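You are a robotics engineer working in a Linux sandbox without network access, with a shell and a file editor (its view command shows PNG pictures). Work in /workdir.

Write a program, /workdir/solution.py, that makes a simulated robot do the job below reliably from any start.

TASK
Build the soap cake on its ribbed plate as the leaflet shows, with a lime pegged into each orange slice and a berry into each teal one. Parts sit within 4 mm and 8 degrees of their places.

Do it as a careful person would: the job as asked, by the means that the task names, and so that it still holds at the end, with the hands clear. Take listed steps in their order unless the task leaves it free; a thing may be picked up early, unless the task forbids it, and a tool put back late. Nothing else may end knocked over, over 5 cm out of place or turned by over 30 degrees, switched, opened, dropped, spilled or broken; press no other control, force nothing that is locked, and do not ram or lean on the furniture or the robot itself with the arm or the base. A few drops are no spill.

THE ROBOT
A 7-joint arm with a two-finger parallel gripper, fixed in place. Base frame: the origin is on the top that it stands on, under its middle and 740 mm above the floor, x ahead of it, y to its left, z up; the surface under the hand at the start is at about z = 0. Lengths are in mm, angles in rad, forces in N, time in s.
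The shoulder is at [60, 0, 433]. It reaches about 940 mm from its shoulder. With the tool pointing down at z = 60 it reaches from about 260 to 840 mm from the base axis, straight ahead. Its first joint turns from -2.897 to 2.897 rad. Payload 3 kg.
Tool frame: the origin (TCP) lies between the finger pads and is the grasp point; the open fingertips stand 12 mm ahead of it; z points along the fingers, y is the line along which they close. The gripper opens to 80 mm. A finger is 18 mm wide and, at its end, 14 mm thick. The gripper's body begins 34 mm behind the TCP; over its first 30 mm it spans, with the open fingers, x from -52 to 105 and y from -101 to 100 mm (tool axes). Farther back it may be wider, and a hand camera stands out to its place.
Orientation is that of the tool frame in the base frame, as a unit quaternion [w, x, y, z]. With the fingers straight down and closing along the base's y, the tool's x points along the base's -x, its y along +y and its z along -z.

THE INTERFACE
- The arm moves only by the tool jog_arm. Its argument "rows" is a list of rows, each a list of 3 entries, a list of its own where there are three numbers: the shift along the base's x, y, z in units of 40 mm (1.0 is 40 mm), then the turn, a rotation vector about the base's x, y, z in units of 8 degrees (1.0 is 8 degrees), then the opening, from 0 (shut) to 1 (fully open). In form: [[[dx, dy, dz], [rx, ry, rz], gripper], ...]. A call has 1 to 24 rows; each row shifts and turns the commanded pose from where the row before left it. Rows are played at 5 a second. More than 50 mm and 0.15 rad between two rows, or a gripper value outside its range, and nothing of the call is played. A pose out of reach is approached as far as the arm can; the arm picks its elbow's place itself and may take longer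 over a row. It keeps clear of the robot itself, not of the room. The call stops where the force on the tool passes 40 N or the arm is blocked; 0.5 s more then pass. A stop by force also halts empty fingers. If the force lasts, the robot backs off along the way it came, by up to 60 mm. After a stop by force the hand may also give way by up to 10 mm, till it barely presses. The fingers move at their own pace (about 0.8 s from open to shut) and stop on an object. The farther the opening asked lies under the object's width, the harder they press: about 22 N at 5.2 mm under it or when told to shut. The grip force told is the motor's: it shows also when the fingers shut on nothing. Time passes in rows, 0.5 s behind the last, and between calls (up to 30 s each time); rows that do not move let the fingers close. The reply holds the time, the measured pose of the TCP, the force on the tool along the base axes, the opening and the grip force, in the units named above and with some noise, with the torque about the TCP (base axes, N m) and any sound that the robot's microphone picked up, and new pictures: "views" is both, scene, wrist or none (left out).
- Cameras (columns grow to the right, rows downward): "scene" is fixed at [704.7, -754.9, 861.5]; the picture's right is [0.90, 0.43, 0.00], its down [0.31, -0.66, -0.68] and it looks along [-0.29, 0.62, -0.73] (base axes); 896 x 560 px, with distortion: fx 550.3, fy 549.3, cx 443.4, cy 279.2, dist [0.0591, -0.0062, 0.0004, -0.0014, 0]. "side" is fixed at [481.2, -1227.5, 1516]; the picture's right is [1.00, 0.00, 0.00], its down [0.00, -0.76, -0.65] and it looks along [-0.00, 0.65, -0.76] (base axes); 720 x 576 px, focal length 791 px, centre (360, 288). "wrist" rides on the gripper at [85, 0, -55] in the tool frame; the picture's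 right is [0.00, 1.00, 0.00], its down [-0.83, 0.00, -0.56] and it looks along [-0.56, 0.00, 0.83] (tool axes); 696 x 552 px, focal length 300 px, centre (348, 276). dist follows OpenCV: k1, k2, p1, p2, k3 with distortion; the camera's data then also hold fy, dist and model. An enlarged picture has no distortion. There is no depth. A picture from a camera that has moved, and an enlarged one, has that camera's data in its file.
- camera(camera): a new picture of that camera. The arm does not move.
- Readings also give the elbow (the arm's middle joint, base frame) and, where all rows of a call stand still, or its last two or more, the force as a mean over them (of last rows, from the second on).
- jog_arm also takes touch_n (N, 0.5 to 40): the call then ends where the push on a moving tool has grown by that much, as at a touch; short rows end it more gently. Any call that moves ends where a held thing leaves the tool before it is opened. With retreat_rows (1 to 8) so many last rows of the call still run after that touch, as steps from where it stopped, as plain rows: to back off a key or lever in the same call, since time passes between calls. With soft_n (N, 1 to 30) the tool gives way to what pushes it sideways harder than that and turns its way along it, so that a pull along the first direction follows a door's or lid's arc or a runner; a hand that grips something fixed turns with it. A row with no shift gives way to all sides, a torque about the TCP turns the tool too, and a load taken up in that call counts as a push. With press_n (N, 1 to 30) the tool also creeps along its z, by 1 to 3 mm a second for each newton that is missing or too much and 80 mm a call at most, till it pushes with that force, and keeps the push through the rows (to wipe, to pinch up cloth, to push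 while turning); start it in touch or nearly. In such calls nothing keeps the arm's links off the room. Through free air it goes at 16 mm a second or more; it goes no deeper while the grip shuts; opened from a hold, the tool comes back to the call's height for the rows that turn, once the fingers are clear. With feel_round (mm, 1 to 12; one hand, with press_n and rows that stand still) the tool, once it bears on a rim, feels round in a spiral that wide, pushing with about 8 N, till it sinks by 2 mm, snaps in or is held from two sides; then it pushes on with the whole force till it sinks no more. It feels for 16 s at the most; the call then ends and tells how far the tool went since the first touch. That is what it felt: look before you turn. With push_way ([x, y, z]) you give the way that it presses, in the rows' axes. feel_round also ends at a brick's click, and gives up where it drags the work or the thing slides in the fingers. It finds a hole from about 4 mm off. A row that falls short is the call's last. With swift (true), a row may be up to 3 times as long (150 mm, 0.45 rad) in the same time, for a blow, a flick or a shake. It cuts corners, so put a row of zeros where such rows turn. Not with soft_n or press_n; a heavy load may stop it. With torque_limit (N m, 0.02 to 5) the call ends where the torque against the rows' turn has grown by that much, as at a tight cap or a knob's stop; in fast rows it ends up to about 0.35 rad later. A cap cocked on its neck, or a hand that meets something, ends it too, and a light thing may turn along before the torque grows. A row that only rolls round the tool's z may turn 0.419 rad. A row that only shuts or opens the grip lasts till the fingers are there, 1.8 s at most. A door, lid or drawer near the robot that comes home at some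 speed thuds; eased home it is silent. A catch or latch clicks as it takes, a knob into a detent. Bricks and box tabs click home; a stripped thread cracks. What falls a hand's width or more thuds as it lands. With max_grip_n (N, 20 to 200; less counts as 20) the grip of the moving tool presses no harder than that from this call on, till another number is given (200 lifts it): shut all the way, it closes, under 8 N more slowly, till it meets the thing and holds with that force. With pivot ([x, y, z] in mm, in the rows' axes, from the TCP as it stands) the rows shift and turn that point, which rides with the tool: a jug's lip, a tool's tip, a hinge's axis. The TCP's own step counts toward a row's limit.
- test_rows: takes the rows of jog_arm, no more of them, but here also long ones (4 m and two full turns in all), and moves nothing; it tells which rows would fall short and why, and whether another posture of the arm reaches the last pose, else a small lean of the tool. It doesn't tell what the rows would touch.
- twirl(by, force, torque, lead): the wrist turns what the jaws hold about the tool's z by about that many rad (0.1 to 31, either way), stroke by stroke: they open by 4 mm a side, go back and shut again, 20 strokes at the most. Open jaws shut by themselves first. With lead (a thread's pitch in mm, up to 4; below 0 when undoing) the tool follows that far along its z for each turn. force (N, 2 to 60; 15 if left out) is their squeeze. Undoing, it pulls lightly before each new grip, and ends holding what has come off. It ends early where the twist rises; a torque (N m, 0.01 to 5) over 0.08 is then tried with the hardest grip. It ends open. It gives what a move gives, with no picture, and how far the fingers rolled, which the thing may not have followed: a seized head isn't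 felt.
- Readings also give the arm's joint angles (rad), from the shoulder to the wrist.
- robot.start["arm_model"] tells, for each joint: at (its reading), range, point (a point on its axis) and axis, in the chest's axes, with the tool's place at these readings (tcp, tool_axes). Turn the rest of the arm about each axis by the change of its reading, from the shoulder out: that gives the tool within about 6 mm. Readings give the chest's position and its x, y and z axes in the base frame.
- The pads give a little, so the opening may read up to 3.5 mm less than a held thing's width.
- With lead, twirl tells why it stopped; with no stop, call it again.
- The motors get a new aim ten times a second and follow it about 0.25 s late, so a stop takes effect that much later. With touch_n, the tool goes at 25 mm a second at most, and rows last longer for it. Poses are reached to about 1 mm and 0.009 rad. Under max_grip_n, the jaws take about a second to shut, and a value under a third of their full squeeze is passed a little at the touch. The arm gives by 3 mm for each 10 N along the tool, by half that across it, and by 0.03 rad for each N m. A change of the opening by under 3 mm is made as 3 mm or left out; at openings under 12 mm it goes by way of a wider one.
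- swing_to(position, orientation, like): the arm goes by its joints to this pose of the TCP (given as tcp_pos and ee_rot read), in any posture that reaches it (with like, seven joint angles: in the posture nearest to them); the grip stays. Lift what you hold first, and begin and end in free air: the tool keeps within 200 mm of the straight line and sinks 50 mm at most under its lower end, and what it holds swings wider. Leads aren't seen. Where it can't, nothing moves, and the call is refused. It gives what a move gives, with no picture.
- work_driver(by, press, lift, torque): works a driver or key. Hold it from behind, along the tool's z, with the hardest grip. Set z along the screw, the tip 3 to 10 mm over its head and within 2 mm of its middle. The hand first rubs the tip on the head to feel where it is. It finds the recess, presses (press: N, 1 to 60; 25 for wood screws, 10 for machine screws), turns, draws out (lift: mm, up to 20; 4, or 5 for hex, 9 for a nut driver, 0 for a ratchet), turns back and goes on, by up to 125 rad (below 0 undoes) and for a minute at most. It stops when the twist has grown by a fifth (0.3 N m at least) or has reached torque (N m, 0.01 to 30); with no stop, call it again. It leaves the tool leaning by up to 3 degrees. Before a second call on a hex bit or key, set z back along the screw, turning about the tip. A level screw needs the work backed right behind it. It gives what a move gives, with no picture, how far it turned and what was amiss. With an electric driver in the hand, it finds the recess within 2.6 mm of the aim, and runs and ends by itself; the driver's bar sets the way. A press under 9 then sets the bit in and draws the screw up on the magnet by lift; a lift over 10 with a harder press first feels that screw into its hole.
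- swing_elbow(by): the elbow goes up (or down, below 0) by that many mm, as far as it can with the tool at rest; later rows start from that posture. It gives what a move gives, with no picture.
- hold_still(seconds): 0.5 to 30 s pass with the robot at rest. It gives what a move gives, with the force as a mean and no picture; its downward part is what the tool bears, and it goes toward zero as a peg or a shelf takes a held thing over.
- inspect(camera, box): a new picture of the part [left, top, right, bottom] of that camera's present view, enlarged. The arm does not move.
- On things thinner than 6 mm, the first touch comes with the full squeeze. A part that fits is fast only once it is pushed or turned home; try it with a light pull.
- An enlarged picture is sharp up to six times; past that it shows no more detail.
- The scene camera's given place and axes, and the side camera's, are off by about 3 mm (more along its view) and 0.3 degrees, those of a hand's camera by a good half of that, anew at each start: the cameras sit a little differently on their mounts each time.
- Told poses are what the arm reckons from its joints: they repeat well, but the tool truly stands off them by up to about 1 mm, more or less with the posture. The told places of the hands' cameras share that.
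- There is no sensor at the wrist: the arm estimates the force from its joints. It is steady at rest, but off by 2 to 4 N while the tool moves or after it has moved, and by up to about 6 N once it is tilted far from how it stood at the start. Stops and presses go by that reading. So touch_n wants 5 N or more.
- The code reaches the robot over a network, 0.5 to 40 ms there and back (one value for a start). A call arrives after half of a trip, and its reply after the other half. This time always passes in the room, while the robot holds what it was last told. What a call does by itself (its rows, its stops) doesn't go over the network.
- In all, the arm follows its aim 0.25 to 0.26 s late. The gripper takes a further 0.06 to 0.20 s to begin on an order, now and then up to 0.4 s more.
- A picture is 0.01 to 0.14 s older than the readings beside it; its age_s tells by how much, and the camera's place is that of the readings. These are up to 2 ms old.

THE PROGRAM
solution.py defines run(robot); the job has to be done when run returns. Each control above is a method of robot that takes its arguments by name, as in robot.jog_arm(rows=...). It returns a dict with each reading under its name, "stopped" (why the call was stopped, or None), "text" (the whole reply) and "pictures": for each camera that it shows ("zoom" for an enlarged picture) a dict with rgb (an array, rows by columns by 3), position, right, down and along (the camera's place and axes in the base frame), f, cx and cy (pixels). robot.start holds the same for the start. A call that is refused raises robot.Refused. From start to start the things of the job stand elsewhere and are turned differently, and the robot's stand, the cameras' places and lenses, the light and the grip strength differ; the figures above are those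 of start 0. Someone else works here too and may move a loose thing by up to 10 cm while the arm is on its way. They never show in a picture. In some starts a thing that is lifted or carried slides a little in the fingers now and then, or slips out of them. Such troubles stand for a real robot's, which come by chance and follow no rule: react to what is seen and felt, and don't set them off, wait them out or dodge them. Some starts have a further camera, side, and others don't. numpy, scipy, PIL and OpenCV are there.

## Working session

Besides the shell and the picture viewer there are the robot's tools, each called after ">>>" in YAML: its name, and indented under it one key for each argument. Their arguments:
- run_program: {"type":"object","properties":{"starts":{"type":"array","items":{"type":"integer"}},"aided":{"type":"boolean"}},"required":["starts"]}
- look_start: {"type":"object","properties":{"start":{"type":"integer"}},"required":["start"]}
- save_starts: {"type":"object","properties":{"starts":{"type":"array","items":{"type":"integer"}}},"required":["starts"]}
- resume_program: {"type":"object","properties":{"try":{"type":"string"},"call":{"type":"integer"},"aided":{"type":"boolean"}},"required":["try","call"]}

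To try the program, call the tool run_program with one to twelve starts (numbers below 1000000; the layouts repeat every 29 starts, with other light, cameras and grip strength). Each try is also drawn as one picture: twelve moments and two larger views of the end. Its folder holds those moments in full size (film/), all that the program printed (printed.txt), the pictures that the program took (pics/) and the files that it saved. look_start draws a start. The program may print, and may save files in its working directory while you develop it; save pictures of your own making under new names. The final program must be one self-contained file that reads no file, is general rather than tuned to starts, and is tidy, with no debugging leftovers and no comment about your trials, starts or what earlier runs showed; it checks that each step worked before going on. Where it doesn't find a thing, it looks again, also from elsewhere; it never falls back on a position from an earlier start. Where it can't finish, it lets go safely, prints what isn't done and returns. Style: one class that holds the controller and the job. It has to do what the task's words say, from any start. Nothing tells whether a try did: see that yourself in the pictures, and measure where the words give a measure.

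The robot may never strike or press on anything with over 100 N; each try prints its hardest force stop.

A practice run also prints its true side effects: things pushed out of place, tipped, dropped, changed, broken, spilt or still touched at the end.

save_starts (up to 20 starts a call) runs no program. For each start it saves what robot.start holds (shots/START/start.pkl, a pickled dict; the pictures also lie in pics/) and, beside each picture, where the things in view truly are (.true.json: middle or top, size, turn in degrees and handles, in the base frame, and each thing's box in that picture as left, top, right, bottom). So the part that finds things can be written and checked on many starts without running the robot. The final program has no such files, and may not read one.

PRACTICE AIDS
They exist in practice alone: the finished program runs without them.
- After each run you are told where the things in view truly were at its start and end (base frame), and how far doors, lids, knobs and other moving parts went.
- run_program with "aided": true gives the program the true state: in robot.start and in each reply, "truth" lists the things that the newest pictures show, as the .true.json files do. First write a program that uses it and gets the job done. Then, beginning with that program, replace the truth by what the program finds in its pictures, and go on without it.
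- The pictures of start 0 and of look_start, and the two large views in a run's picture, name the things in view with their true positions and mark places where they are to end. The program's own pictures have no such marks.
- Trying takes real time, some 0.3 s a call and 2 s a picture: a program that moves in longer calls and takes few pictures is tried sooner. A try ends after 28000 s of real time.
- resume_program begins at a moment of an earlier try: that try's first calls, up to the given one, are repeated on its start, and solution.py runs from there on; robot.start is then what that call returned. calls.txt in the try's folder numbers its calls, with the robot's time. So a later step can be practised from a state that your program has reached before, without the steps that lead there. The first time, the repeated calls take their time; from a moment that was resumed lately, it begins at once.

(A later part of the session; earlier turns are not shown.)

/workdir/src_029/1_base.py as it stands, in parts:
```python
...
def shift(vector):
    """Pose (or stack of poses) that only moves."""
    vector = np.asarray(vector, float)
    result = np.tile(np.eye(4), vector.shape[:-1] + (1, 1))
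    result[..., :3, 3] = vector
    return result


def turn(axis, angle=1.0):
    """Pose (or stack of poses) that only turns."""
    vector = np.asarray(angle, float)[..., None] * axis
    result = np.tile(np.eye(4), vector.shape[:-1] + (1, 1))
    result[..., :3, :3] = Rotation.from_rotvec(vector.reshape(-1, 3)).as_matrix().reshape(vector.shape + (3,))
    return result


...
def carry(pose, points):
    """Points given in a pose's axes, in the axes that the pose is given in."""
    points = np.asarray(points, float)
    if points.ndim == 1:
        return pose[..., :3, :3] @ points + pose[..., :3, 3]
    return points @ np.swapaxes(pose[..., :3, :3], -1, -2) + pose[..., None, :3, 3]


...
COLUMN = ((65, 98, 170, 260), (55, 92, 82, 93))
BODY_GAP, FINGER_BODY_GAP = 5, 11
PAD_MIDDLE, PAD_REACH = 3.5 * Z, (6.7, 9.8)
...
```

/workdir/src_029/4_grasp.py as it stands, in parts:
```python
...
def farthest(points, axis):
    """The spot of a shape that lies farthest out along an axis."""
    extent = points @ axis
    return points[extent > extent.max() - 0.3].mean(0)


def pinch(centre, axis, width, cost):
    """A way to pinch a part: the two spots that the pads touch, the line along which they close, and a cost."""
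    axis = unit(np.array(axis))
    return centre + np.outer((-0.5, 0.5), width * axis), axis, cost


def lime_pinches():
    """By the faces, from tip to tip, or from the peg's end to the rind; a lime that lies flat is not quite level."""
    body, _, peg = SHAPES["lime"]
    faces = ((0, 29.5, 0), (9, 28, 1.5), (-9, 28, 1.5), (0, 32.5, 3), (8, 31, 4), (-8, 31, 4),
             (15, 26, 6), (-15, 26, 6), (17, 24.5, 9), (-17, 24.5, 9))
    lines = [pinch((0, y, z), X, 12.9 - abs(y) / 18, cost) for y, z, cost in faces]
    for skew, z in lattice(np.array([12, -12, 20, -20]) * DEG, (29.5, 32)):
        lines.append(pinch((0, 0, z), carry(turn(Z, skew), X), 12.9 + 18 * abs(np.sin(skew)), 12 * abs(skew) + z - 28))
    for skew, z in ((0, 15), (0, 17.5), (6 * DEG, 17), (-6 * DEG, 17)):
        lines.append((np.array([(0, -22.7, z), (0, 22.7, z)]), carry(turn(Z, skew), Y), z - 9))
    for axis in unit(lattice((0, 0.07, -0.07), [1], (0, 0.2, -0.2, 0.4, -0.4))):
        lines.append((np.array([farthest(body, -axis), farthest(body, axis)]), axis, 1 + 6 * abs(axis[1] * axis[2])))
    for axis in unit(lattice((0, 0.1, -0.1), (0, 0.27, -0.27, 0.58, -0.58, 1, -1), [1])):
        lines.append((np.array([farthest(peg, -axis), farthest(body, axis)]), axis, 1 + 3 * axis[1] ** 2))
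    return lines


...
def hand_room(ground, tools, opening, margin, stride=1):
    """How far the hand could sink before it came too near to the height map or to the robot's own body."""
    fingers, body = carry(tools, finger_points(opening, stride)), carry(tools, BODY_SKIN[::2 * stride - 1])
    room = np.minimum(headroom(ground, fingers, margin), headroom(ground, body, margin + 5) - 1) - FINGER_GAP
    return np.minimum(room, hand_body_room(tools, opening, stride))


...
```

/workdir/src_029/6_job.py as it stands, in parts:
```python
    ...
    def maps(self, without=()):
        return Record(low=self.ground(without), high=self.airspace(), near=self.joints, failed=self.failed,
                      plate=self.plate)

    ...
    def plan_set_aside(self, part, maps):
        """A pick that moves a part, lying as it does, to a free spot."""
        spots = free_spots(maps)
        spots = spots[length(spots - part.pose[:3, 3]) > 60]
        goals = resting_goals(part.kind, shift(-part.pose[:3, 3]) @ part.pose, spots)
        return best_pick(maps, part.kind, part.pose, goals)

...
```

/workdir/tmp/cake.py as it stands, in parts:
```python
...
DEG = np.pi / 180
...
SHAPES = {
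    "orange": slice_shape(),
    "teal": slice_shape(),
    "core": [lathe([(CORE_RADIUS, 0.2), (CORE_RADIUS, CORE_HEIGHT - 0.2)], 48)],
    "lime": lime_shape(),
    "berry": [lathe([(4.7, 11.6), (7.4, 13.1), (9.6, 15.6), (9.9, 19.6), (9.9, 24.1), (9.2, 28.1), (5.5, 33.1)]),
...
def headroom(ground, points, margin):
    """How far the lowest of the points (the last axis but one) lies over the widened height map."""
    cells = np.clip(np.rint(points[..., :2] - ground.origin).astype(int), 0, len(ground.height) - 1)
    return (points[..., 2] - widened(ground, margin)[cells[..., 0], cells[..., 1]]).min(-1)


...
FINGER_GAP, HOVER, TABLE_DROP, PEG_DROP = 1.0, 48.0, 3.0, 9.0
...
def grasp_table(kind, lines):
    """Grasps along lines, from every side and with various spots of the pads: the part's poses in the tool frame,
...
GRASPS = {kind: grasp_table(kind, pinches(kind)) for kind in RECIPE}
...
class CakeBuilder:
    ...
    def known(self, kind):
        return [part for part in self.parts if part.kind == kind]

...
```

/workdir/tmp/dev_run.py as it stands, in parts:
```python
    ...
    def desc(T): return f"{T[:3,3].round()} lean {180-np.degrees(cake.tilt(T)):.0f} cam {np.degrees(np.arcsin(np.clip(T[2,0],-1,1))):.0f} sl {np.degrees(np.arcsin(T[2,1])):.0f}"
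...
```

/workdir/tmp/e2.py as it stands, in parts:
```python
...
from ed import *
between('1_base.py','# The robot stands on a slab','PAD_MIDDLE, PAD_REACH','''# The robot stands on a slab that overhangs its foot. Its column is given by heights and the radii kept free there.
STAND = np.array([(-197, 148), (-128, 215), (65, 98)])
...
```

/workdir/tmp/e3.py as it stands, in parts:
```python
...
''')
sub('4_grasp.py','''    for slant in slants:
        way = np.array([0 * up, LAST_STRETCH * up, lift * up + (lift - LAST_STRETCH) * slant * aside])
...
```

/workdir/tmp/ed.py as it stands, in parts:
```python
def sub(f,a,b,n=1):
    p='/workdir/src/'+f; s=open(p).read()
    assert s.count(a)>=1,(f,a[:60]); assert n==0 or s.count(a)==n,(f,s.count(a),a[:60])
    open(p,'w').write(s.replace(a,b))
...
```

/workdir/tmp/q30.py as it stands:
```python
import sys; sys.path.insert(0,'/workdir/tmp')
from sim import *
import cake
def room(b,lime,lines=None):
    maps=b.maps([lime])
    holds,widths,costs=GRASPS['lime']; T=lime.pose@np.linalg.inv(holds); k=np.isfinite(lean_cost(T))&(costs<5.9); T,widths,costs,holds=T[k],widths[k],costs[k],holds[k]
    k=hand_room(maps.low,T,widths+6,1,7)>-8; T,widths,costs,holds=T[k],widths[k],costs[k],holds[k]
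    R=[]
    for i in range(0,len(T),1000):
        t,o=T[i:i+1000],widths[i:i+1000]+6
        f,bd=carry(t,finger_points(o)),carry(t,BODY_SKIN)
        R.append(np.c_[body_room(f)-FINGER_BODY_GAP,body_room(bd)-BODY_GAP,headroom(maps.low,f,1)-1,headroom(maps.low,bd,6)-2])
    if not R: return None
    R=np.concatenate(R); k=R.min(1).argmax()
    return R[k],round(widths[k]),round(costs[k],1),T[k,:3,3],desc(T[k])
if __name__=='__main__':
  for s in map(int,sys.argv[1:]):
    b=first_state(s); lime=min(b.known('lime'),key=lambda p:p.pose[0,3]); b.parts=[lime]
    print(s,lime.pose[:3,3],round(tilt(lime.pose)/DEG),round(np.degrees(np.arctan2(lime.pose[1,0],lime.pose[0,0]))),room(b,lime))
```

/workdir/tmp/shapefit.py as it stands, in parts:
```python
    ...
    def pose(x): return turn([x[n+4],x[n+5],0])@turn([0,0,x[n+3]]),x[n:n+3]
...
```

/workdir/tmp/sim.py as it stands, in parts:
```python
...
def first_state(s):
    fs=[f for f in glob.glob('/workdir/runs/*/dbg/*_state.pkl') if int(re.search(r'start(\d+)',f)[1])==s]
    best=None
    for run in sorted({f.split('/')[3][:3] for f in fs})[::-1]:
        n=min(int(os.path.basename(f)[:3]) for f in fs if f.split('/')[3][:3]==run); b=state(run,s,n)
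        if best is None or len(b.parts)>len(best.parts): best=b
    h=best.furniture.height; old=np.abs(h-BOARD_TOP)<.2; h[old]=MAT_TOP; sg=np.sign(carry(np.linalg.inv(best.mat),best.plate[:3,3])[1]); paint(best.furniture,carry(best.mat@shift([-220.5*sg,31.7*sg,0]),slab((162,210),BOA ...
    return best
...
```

```bash
cd /workdir; cat > tmp/q32.py <<'E'
from q30 import *
import cake,q30
b=first_state(24); lime=min(b.known('lime'),key=lambda p:p.pose[0,3]); b.parts=[lime]
for z in (12.6,15,17.5,20,22,24):
    y=23.05*np.cos(np.arcsin((z-12.6)/19.6))
    GRASPS['lime']=grasp_table('lime',[(np.array([(0,-y,z),(0,y,z)]),Y,0)])
    print(z,room(b,lime))
E
cd tmp; python q32.py
```

```text
12.6 (array([ 6.04, -5.  , -6.01, -5.59]), 46, np.float64(0.5), array([171.95,  -4.14,  27.52]), 'lean 30 cam -30 sl -0')
15 (array([ 6.9 , -4.39,  4.16, -5.81]), 46, np.float64(1.5), array([169.44,  -4.83,  35.05]), 'lean 53 cam 53 sl 0')
17.5 (array([ 5.17, -4.04,  6.66, -3.31]), 45, np.float64(1.5), array([169.44,  -4.83,  37.55]), 'lean 53 cam 53 sl 0')
20 (array([ 6.79, -2.16,  6.62, -3.35]), 43, np.float64(0.9), array([171.32,  -4.32,  37.51]), 'lean 53 cam 53 sl 0')
22 (array([ 5.85, -1.88,  8.62, -1.35]), 40, np.float64(0.9), array([171.32,  -4.32,  39.51]), 'lean 53 cam 53 sl 0')
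24 (array([ 2.68,  1.92, 12.56,  0.09]), 38, np.float64(1.5), array([169.89,  -4.71,  43.88]), 'lean 55 cam 55 sl 0')
```

```bash
cd /workdir; python - <<'E'
import sys; sys.path.insert(0,'tmp')
from ed import *
sub('4_grasp.py','''    for skew, z in ((0, 15), (0, 17.5), (6 * DEG, 17), (-6 * DEG, 17)):
        lines.append((np.array([(0, -22.7, z), (0, 22.7, z)]), carry(turn(Z, skew), Y), z - 9))
''','''    lines += [pinch((0, 0, z), Y, 46, cost) for z, cost in ((13.1, 3), (13.7, 6))]
''')
E
sh tmp/build.sh; cat > tmp/q33.py <<'E'
from q30 import *
rng=np.random.default_rng(0)
s=int(sys.argv[1]); b=first_state(s); lime=min(b.known('lime'),key=lambda p:p.pose[0,3]); P=lime.pose.copy()
b.parts=[lime]; b.failed=[]
body=SHAPES['lime'][0]; print(farthest(body,Y))
for k in range(int(sys.argv[2])):
    d=rng.normal(size=3)*[.6,.6,.4]; lime.pose=shift(d)@P@turn(Z,rng.normal()*.01); p=b.plan_set_aside(lime,b.maps([lime]))
    print(d,p and (round(p.cost,1),carry(p.hold,(0,0,12.6)),desc(p.tool),p.way[-1]),flush=True)
E
cd tmp; python q33.py 2 10
```

```text
[ 0.   22.91 14.11]
[ 0.08 -0.08  0.26] (np.float64(6.1), array([ 5.43,  0.  , 10.55]), 'lean 40 cam 40 sl -0', array([ 75.93, -42.93, 102.62]))
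[-0.32  0.22  0.52] (np.float64(5.6), array([ 5.43,  0.  , 10.55]), 'lean 40 cam 40 sl -0', array([ 76.09, -42.18, 102.35]))
[-0.42 -0.76 -0.25] None
[-1.4  -0.13 -0.5 ] None
[-0.33 -0.19  0.16] (np.float64(5.6), array([ 5.43,  0.  , 10.55]), 'lean 40 cam 40 sl -0', array([ 76.39, -42.25, 102.71]))
[-0.08  0.82 -0.27] (np.float64(5.6), array([ 5.43,  0.  , 10.55]), 'lean 40 cam 40 sl -0', array([ 76.42, -42.96, 103.14]))
[ 0.54  0.06 -0.3 ] None
[-0.27  0.13 -0.4 ] None
[-0.1   0.32  0.09] (np.float64(5.6), array([ 5.43,  0.  , 10.55]), 'lean 40 cam 40 sl -0', array([ 76.16, -42.81, 102.79]))
[-0.39 -0.08  0.31] (np.float64(5.6), array([ 5.43,  0.  , 10.55]), 'lean 40 cam 40 sl -0', array([ 76.47, -41.85, 102.56]))
```

```bash
cd /workdir; python - <<'E'
import sys; sys.path.insert(0,'tmp')
from ed import *
sub('4_grasp.py','''    lines += [pinch((0, 0, z), Y, 46, cost) for z, cost in ((13.1, 3), (13.7, 6))]
''','')
sub('4_grasp.py','headroom(ground, body, margin + 5) - 1) - FINGER_GAP','headroom(ground, body, margin + 5) - margin / 5)\n    room -= FINGER_GAP')
sub('1_base.py','BODY_GAP, FINGER_BODY_GAP = 5, 11','BODY_GAP, FINGER_BODY_GAP = 4.4, 11')
E
sh tmp/build.sh; grep -n -A6 "^def hand_room" tmp/cake.py; cd tmp; python q33.py 2 10
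```

```text
941:def hand_room(ground, tools, opening, margin, stride=1):
942-    """How far the hand could sink before it came too near to the height map or to the robot's own body."""
943-    fingers, body = carry(tools, finger_points(opening, stride)), carry(tools, BODY_SKIN[::2 * stride - 1])
944-    room = np.minimum(headroom(ground, fingers, margin), headroom(ground, body, margin + 5) - margin / 5)
945-    room -= FINGER_GAP
946-    return np.minimum(room, hand_body_room(tools, opening, stride))
947-
[ 0.   22.91 14.11]
[ 0.08 -0.08  0.26] (np.float64(6.1), array([ 5.43,  0.  , 10.55]), 'lean 40 cam 40 sl -0', array([ 75.93, -42.93, 102.62]))
[-0.32  0.22  0.52] (np.float64(5.6), array([ 5.43,  0.  , 10.55]), 'lean 40 cam 40 sl -0', array([ 76.09, -42.18, 102.35]))
[-0.42 -0.76 -0.25] (np.float64(6.1), array([ 5.43,  0.  , 10.55]), 'lean 40 cam 40 sl -0', array([ 76.27, -43.19, 103.12]))
[-1.4  -0.13 -0.5 ] None
[-0.33 -0.19  0.16] (np.float64(5.6), array([ 5.43,  0.  , 10.55]), 'lean 40 cam 40 sl -0', array([ 76.39, -42.25, 102.71]))
[-0.08  0.82 -0.27] (np.float64(5.6), array([ 5.43,  0.  , 10.55]), 'lean 40 cam 40 sl -0', array([ 76.42, -42.96, 103.14]))
[ 0.54  0.06 -0.3 ] (np.float64(5.5), array([4.22, 0.  , 8.93]), 'lean 40 cam 40 sl -0', array([ 78.77, -38.54, 103.17]))
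[-0.27  0.13 -0.4 ] (np.float64(5.6), array([ 5.43,  0.  , 10.55]), 'lean 40 cam 40 sl -0', array([ 76.28, -43.44, 103.28]))
[-0.1   0.32  0.09] (np.float64(5.6), array([ 5.43,  0.  , 10.55]), 'lean 40 cam 40 sl -0', array([ 76.16, -42.81, 102.79]))
[-0.39 -0.08  0.31] (np.float64(5.6), array([ 5.43,  0.  , 10.55]), 'lean 40 cam 40 sl -0', array([ 76.47, -41.85, 102.56]))
```

```bash
cd /workdir; cat src/5_robot.py src/9_run.py
```

```text
# ---------------------------------------------------------------- the controller

class CakeBuilder:
    """Drives the arm and does the job. A RuntimeError is a setback: the step is given up and planned anew."""

    def __init__(self, robot):
        self.robot, self.reading = robot, robot.start
        self.command = 80.0
        self.gains, self.correction = 1.0, np.eye(4)
        self.mount = np.linalg.inv(self.tool) @ make_view(robot.start["pictures"]["wrist"]).told
        self.plate = self.mat = self.leaflet = self.furniture = self.load = None
        self.parts, self.slots, self.failed = [], [], []
        self.searches, self.unsure = 0, False

    # ------------------------------------------------------------ moving

    @property
    def tool(self):
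        w, x, y, z = self.reading["ee_rot"]
        return frame(*Rotation.from_quat([x, y, z, w]).as_matrix().T, self.reading["tcp_pos"])

    @property
    def joints(self):
        return np.array(self.reading["joint angles"])

    def rest(self, seconds=0.5):
        self.reading = self.robot.hold_still(seconds=seconds)

        self.command = float(np.clip(opening, 0, 80))
        self.reading = self.robot.jog_arm(rows=[[[0, 0, 0], [0, 0, 0], self.command / 80]], max_grip_n=GRIP_FORCE)

    def rows_to(self, goal, step):
        move, twist = goal[:3, 3] - self.tool[:3, 3], turn_between(self.tool, goal)
        count = int(np.ceil(max(length(move) / step, length(twist) / 0.1, 1)))
        return [[(move / count / 40).tolist(), (twist / count / (8 * DEG)).tolist(), self.command / 80]] * count

    def glide(self, goal, step=30.0, **guard):
        """Moves straight to a pose by so many mm a row. False if the move was stopped on the way."""
        rows = self.rows_to(goal, step)
        for first in range(0, len(rows), 24):
            self.reading = self.robot.jog_arm(rows=rows[first:first + 24], **guard)
            if self.reading["stopped"]:
                return False
        return True

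    def swing_along(self, stretch):
        """Goes to the last of a few postures, by the joints or, if that is refused, by their tool poses."""
        tools = arm_frames(stretch)[2]
        x, y, z, w = Rotation.from_matrix(tools[-1, :3, :3]).as_quat()
        try:
            self.reading = self.robot.swing_to(position=tools[-1, :3, 3].tolist(), orientation=[w, x, y, z],
                                               like=stretch[-1].tolist())
        except self.robot.Refused:
            all(self.glide(tool) for tool in tools)
        return length((self.tool - tools[-1])[:3, 3]) < 10 and length(turn_between(self.tool, tools[-1])) < 0.1

    def swing(self, joints):
        """Goes to a posture in short stretches, so that the arm keeps to the way that was checked."""
        count = int(np.ceil(max((np.abs(joints - self.joints) / [1, 1, 1, 1, 1.3, 1.3, 2]).max(), 0.1)))
        for stretch in np.linspace(self.joints, joints, 4 * count + 1)[1:].reshape(count, 4, 7):
            start = self.joints
            arrived, reason = self.swing_along(stretch), self.reading["stopped"]
            if reason and not self.load_lost():
                self.swing_along(np.linspace(self.joints, start, 4))
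            if reason or not arrived:
                raise RuntimeError(reason or "the arm falls short of its way")

    def load_lost(self):
        return "left the tool" in (self.reading["stopped"] or "")

    def ground(self, without=()):
        """Height map of the furniture and the known parts."""
        return with_parts(self.furniture, besides(self.parts, without))

    def airspace(self):
        """Height map that the travelling arm stays over: it also clears the stand and parts not yet found."""
        ground = self.ground()
        np.maximum(ground.height, TRAVEL_FLOOR, out=ground.height)
        paint(ground, lattice(*STAND))
        return ground

    def carried_points(self):
        return hand_points(self.reading["width"], carry(self.load.hold, CORNERS[self.load.kind]) if self.load else [])

    def travel(self, joints):
        """Rises clear of everything on the table, then swings to a posture by a way that stays clear."""
        ground, points = self.airspace(), self.carried_points()
        lift = TRAVEL_GAP - headroom(ground, carry(self.tool, points), TRAVEL_MARGIN)
        if lift > 3 and not self.glide(shift(Z * min(lift, 300)) @ self.tool) and self.load:
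            raise RuntimeError(self.reading["stopped"])
        way = clear_way(ground, self.joints, joints, points)
        if way is None:
            raise RuntimeError("no clear way for the arm")
        for waypoint in way:
            self.swing(waypoint)

    # ------------------------------------------------------------ looking

    def view_of(self, reply, name):
        view = make_view(reply["pictures"][name], self.gains)
        view.camera, view.tool = view.told @ self.correction, view.told @ np.linalg.inv(self.mount)
        view.opening = self.reading["width"]
        return view

    def look(self):
        return self.view_of(self.robot.camera(camera="wrist"), "wrist")

    def zoom(self, place, half):
        """An enlarged view of so many mm round a place, or None if the place is out of the picture."""
        wrist = self.robot.start["pictures"]["wrist"]
        size = np.array(wrist["rgb"].shape[1::-1])
        local = carry(np.linalg.inv(self.tool @ self.mount @ self.correction), place)
        pixel = local[:2] / max(local[2], 1) * wrist["f"] + [wrist["cx"], wrist["cy"]]
        if (pixel < 12).any() or (pixel > size - 12).any():
            return None
        reach = np.clip(wrist["f"] * half * length(local) / local[2] ** 2 / size[1], 1 / 12, 1 / 2) * size
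        pixel = np.clip(pixel, reach, size - reach)
        box = np.r_[pixel - reach, pixel + reach].astype(int).tolist()
        return self.view_of(self.robot.inspect(camera="wrist", box=box), "zoom")

    def tour(self, target, count, distance, elevations=(45, 60, 75), spread=0.7):
        """Brings the camera to rest at up to count places round a target, spread apart, yielding at each."""
        ground, sight = self.airspace(), self.ground()
        azimuth, elevation, lean = lattice(steps(16), np.array(elevations) * DEG, (-0.3, 0, 0.3)).T
        cameras = (shift(target) @ turn(Z, azimuth) @ turn(Y, np.pi / 2 - elevation) @ shift(Z * distance)
                   @ turn(Y, -lean) @ turn(X, np.pi) @ turn(Z, np.pi / 2))
        tools, ways = cameras @ np.linalg.inv(self.mount), unit(cameras[:, :3, 3] - target)
        costs = 0.5 * (np.pi - tilt(tools)) + 0.3 * np.abs(lean)
        costs += [0 if in_sight(sight, target, eye) else 3 for eye in cameras[:, :3, 3]]
        costs[headroom(ground, carry(tools, self.carried_points()[::3]), TRAVEL_MARGIN) < 2 * TRAVEL_GAP] = np.inf
        apart, failures = np.full(len(tools), spread), 0
        while count and failures < 4:
            turning = np.arccos(np.clip(((tools[:, :3, :3] * self.tool[:3, :3]).sum((1, 2)) - 1) / 2, -1, 1))
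            total = costs - 3 * apart + 0.1 * turning + length(tools[:, :3, 3] - self.tool[:3, 3]) / 2000
            best = total.argmin()
            if not np.isfinite(total[best]):
                return
            costs[best], joints = np.inf, best_posture(ground, tools[best], self.joints)
            if joints is None or awkwardness(joints) > 2.5:
                continue
            try:
                self.travel(joints)
            except RuntimeError:
                failures += 1
                continue
            self.rest()
            yield
            apart, count = np.minimum(apart, np.arccos(np.clip(ways @ ways[best], -1, 1))), count - 1

    # ------------------------------------------------------------ surveying the table

    def locate_plate(self):
        """The plate's rough place, from the fixed cameras and the hand's, which looks round if need be."""
        views = [make_view(picture) for picture in self.robot.start["pictures"].values()]
        self.furniture = blank_ground((0, 0), LEAFLET_TOP)
        centre = find_plate(views)
        for bearing in (0, 1, -1, 2, -2):
            if centre is None:
                for _ in self.tour(carry(turn(Z, bearing), 420 * X), 1, 480, (80,)):
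                    centre = find_plate(views + [self.look()])
        if centre is None:
            raise RuntimeError("the plate is not to be seen")
        return centre

    def survey(self):
        """Finds the furniture, calibrates the hand camera on the plate and lays out the cake's places."""
        centre = self.locate_plate()
        wide, close = [], []
        for _ in self.tour(centre + Z * RIB_TOP, 4, 460, (68, 75), 0.6):
            wide.append(self.look())
            close.append(self.zoom(centre + Z * RIB_TOP, 130))
        centre = find_plate(wide) if len(wide) > 1 else None
        if centre is None:
            raise RuntimeError("the hand camera does not find the plate")
        self.gains = 205 / plate_colour(close, centre)
        for view in wide + close:
            view.image = np.minimum(view.image * self.gains, 255).astype(np.uint8)
        self.correction, centre = calibrate(close, centre)
        self.map_furniture(wide, centre)
        close += [self.zoom(centre + Z * RIB_TOP, 110) for _ in self.tour(centre + Z * RIB_TOP, 3, 230, (55, 70), 1.1)]
        self.correction, centre = calibrate(close, centre)
        self.map_furniture(wide, centre)
        heading = rib_heading(close, centre)
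        along_mat = np.arctan2(self.mat[1, 0], self.mat[0, 0])
        self.plate = shift(centre) @ turn(Z, heading + np.pi / 4 * np.round((along_mat - heading) / (np.pi / 4)))
        self.slots = cake_slots(self.plate)
        self.study(self.new_spots(wide, 0))

    def map_furniture(self, views, centre):
        """Puts the mat, the board, the plate, the leaflet and the wall behind it on the height map."""
        for view in views:
            view.camera = view.told @ self.correction
        dark = top_view(views, [-brightness(view) for view in views], centre, 560, 2, MAT_TOP)
        self.mat = find_rectangle(dark, MAT_SIZE, centre, 72)
        wood = top_view(views, [colour_mask(view, "wood") for view in views], centre, 560, 2, BOARD_TOP)
        on_mat = (np.abs(carry(np.linalg.inv(self.mat), wood.plane)[..., :2]) < np.array(MAT_SIZE) / 2).all(-1)
        thickest = cv2.GaussianBlur(wood.value * on_mat, (0, 0), 25).argmax()
        board = find_rectangle(wood, BOARD_SIZE, wood.plane.reshape(-1, 3)[thickest] * [1, 1, 0], 48)
        self.leaflet, sheet = leaflet_pieces(views)
        self.furniture = blank_ground(centre, 0)
        for piece in sheet + [carry(self.mat, slab(MAT_SIZE, MAT_TOP)), carry(board, slab(BOARD_SIZE, BOARD_TOP))]:
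            paint(self.furniture, piece)
        paint(self.furniture, centre + SHAPES["plate"][0])

    def known(self, kind):
        return [part for part in self.parts if part.kind == kind]

    def missing(self, kind):
        return sum(slot.kind == kind for slot in self.slots) - len(self.known(kind))

    def forget(self, part):
        self.parts = besides(self.parts, [part])

    def new_spots(self, views, spare):
        """Patches of the missing parts' colours that no known part accounts for."""
        spots = []
        for kind in filter(self.missing, RECIPE):
            places = find_spots([blanked(view, self.known(kind)) for view in views], kind, self.plate[:3, 3])
            places = [place for place in places if length(place - SHOULDER) < 1000 and self.leaflet @ [*place, 1] > 4]
            spots += [Record(kind=kind, place=place, views=[]) for place in places[:self.missing(kind) + spare]]
        return spots

    def study(self, spots):
        """Takes enlarged views of spots from several sides and adds the parts recognised there."""
        pending = list(spots)
        while pending:
            first = min(pending, key=lambda spot: sum(min(length(spot.place - s.place), 250) for s in pending))
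            sight = self.ground()
            for _ in self.tour(first.place, 3, 300):
                eye = (self.tool @ self.mount)[:3, 3]
                for spot in pending:
                    if spot is first or worth_a_view(spot, eye, sight):
                        view = self.zoom(spot.place, REACH[spot.kind] + 25)
                        if view and not behind_hand(view, spot.place + skin([(-15, 15)] * 3, 15)).any():
                            spot.views.append(view)
            pending = [spot for spot in pending if spot is not first and not well_seen(spot)]
        for spot in spots:
            if len(spot.views) > 1 and self.missing(spot.kind):
                views = [blanked(view, self.known(spot.kind)) for view in spot.views]
                pose, support = recognise(views, spot.kind, spot.place)
                if support > 0.45:
                    self.parts.append(Record(kind=spot.kind, pose=pose))

    def search(self, place):
        """Looks round a place, from three sides, for the parts that are missing."""
        views = []
        for elevations in (((62, 76), (48, 62), (70, 85))[self.searches % 3], (35, 45)):
            views += [self.look() for _ in self.tour(place * [1, 1, 0] + 25 * Z, 3 - len(views), 400, elevations, 0.6)]
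        self.searches += 1
        if len(views) > 1:
            self.study(self.new_spots(views, 1))


def run(robot):
    CakeBuilder(robot).build()
```

```bash
cd /workdir; cat > tmp/lint.py <<'E'
import ast,re,sys
src=open('/workdir/tmp/cake.py').read(); tree=ast.parse(src)
names=set()
for n in tree.body:
    if isinstance(n,(ast.FunctionDef,ast.ClassDef)): names.add(n.name)
    if isinstance(n,ast.ClassDef): names|={m.name for m in n.body if isinstance(m,ast.FunctionDef)}
    if isinstance(n,ast.Assign): names|={x.id for t in n.targets for x in ast.walk(t) if isinstance(x,ast.Name)}
    if isinstance(n,(ast.Import,ast.ImportFrom)): names|={a.asname or a.name for a in n.names}
uses={}
for n in ast.walk(tree):
    if isinstance(n,ast.Name) and isinstance(n.ctx,ast.Load): uses[n.id]=uses.get(n.id,0)+1
    if isinstance(n,ast.Attribute): uses[n.attr]=uses.get(n.attr,0)+1
print('unused',[n for n in names if n not in uses])
for f in ast.walk(tree):
    if isinstance(f,ast.FunctionDef):
        st={x.id for x in ast.walk(f) if isinstance(x,ast.Name) and isinstance(x.ctx,ast.Store)}|{a.arg for a in f.args.args}
        ld={x.id for x in ast.walk(f) if isinstance(x,ast.Name) and isinstance(x.ctx,ast.Load)}
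        if st-ld-{'_','self'}: print('local',f.name,st-ld-{'_','self'})
        if st&names-{'self'} and st&{n.name for n in tree.body if isinstance(n,ast.FunctionDef)}: print('shadow',f.name,st&{n.name for n in tree.body if isinstance(n,ast.FunctionDef)})
L=src.splitlines()
for i,l in enumerate(L):
    if len(l)>120: print('long',i+1,len(l),l[:60])
    if re.match('(def|class) ',l) and not(L[i-1]==''and (L[i-2]=='' or L[i-2].startswith('#'))): print('blank',i+1,l)
    if i>2 and l==''and L[i-1]==''and L[i-2]=='': print('3blank',i+1)
print(len(L),'lines')
E
python tmp/lint.py; cat tmp/build.sh; sed -n 58,175p src/3_plan.py
```

```text
unused ['__init__', 'run']
long 445 121     """The pose of a held part: about as it was, unless it f
long 455 121     fits = [fit([view], kind, guess, trust([3, 0.6, 5, 6 if 
long 541 121             bare = sample(colour_mask(view, kind), project(v
long 770 121     return (length(eye - spot.place) < 480 and way[2] > 0.5 
blank 1758 def run(robot):
1759 lines
cat /workdir/src/*.py > /workdir/tmp/cake.py


def well_seen(spot):
    ways = np.array([unit(view.camera[:3, 3] - spot.place) for view in spot.views])
    return len(ways) > 2 and (ways @ ways.T).min() < np.cos(30 * DEG)


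# ---------------------------------------------------------------- planning

GRIP_FORCE = 25
LEAFLET_HALF, LEAFLET_TOP = 210, 275
TRAVEL_FLOOR, TRAVEL_GAP, TRAVEL_MARGIN = 75.0, 14.0, 12
FINGER_GAP, HOVER, TABLE_DROP, PEG_DROP = 1.0, 48.0, 3.0, 9.0
# By how much a part may lean when it is let go: lying on the mat, and with its peg in a hole.
TABLE_GIVE, PEG_GIVE = 21 * DEG, 15 * DEG
# The cake keeps the hand from what lies this near to its middle.
CAKE_SHADOW = 170
# The slants at which the hand may come down, each for the last stretch and for the way over it; plumb first.
SLANTS, LAST_STRETCH = ((0, 0), (0, 0.25), (0, 0.6), (0, 1.2), (0.85, 0.85)), 6
TOUCH_FORCE, EMPTY_WIDTH = 8, 4
MOST_IDLE_STEPS = 30
# Offsets at which a part is tried in its seat: slices and the core, then toppings.
NUDGES = ([(0, 0), (0.8, 1), (0.8, -1), (-1, 0), (2, 0), (-0.6, 1.8), (-0.6, -1.8), (1.6, 2.3), (1.6, -2.3), (0.5, 0)],
          [(0, 0), (2, 0), (-2, 0), (0, 2), (0, -2), (4, 0), (-4, 0)])


def cake_slots(plate):
    """The eighteen places of the cake; a topping's place is the hole of its base."""
    slots = [Record(kind=SLICES[index % 2], base=None,
                    pose=plate @ turn(Z, angle) @ shift([SLICE_RADIUS, 0, PLATE_FLOOR]))
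             for index, angle in enumerate(steps(8))]
    slots.append(Record(kind="core", base=None, pose=plate @ shift(Z * PLATE_FLOOR)))
    topping = {"orange": "lime", "teal": "berry", "core": "cream"}
    return slots + [Record(kind=topping[base.kind], base=base,
                           pose=base.pose @ shift(HOLES[base.kind] - Z * PEG_LENGTH) @ turn(Z, np.pi / 2))
                    for base in slots]


def best_posture(ground, tool, near, stickiness=0.03):
    """An easy posture for a tool pose, like a given one, that keeps the arm off the height map; or None."""
    options = postures(tool)
    order = np.argsort(awkwardness(options) + stickiness * ((options - near) ** 2).sum(1))
    if len(options):
        options = options[order[np.unique((np.linspace(0, 1, 30) ** 1.5 * (len(order) - 1)).astype(int))]]
        arm = arm_points(options)
        clear = (headroom(ground, arm, TRAVEL_MARGIN) > 8) & (body_room(arm) > BODY_GAP)
        if clear.any():
            return options[clear.argmax()]
    return None


def way_is_clear(ground, way, points):
    """Whether swings through postures keep hand, load and arm over the height map; the ends may be a little tight."""
    joints = np.concatenate([np.linspace(a, b, int(np.abs(b - a).max() / 0.03) + 7) for a, b in zip(way, way[1:])])
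    points, arm = carry(arm_frames(joints)[2], points), arm_points(joints)
    room = np.min([headroom(ground, points, TRAVEL_MARGIN), headroom(ground, arm, TRAVEL_MARGIN) + 10,
                   body_room(points) - BODY_GAP, body_room(arm) - BODY_GAP], 0)
    return (room > np.minimum(np.clip(room[-1] - 2, -2, 4), room[0] - 2 + 0.5 * np.arange(len(room)))).all()


def clear_way(ground, start, goal, points):
    """A list of postures that leads clear from one to another, straight or by way of others; or None."""
    def raised(joints, z):
        tool = arm_frames(joints)[2]
        lifted = best_posture(ground, shift(Z * max(z - tool[2, 3], 0)) @ tool, joints, 3.0)
        return joints if lifted is None else lifted

    def homed(joints):
        place = arm_frames(joints)[2][:3, 3] - SHOULDER
        return np.array([np.arctan2(place[1], place[0]), -0.2, 0, 2.4, 0, 0.94, joints[6]])

    def candidates():
        yield [goal]
        for z in (200, 300, 400):
            ends = [raised(start, z), raised(goal, z)]
            yield from ([ends[0], goal], [ends[1], goal], ends + [goal])
        yield [raised(start, 300), homed(start), homed(goal), raised(goal, 300), goal]
        chance = np.random.default_rng(0)
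        for spread in np.linspace(0.1, 0.5, 200):
            shares = np.sort(chance.random((chance.integers(1, 3), 1)), 0)
            bends = start + shares * (goal - start) + chance.normal(0, spread, (len(shares), 7))
            yield [*np.clip(bends, LIMITS[:, 0] + 0.1, LIMITS[:, 1] - 0.1), goal]

    return next((way for way in candidates() if way_is_clear(ground, [start] + way, points)), None)
```

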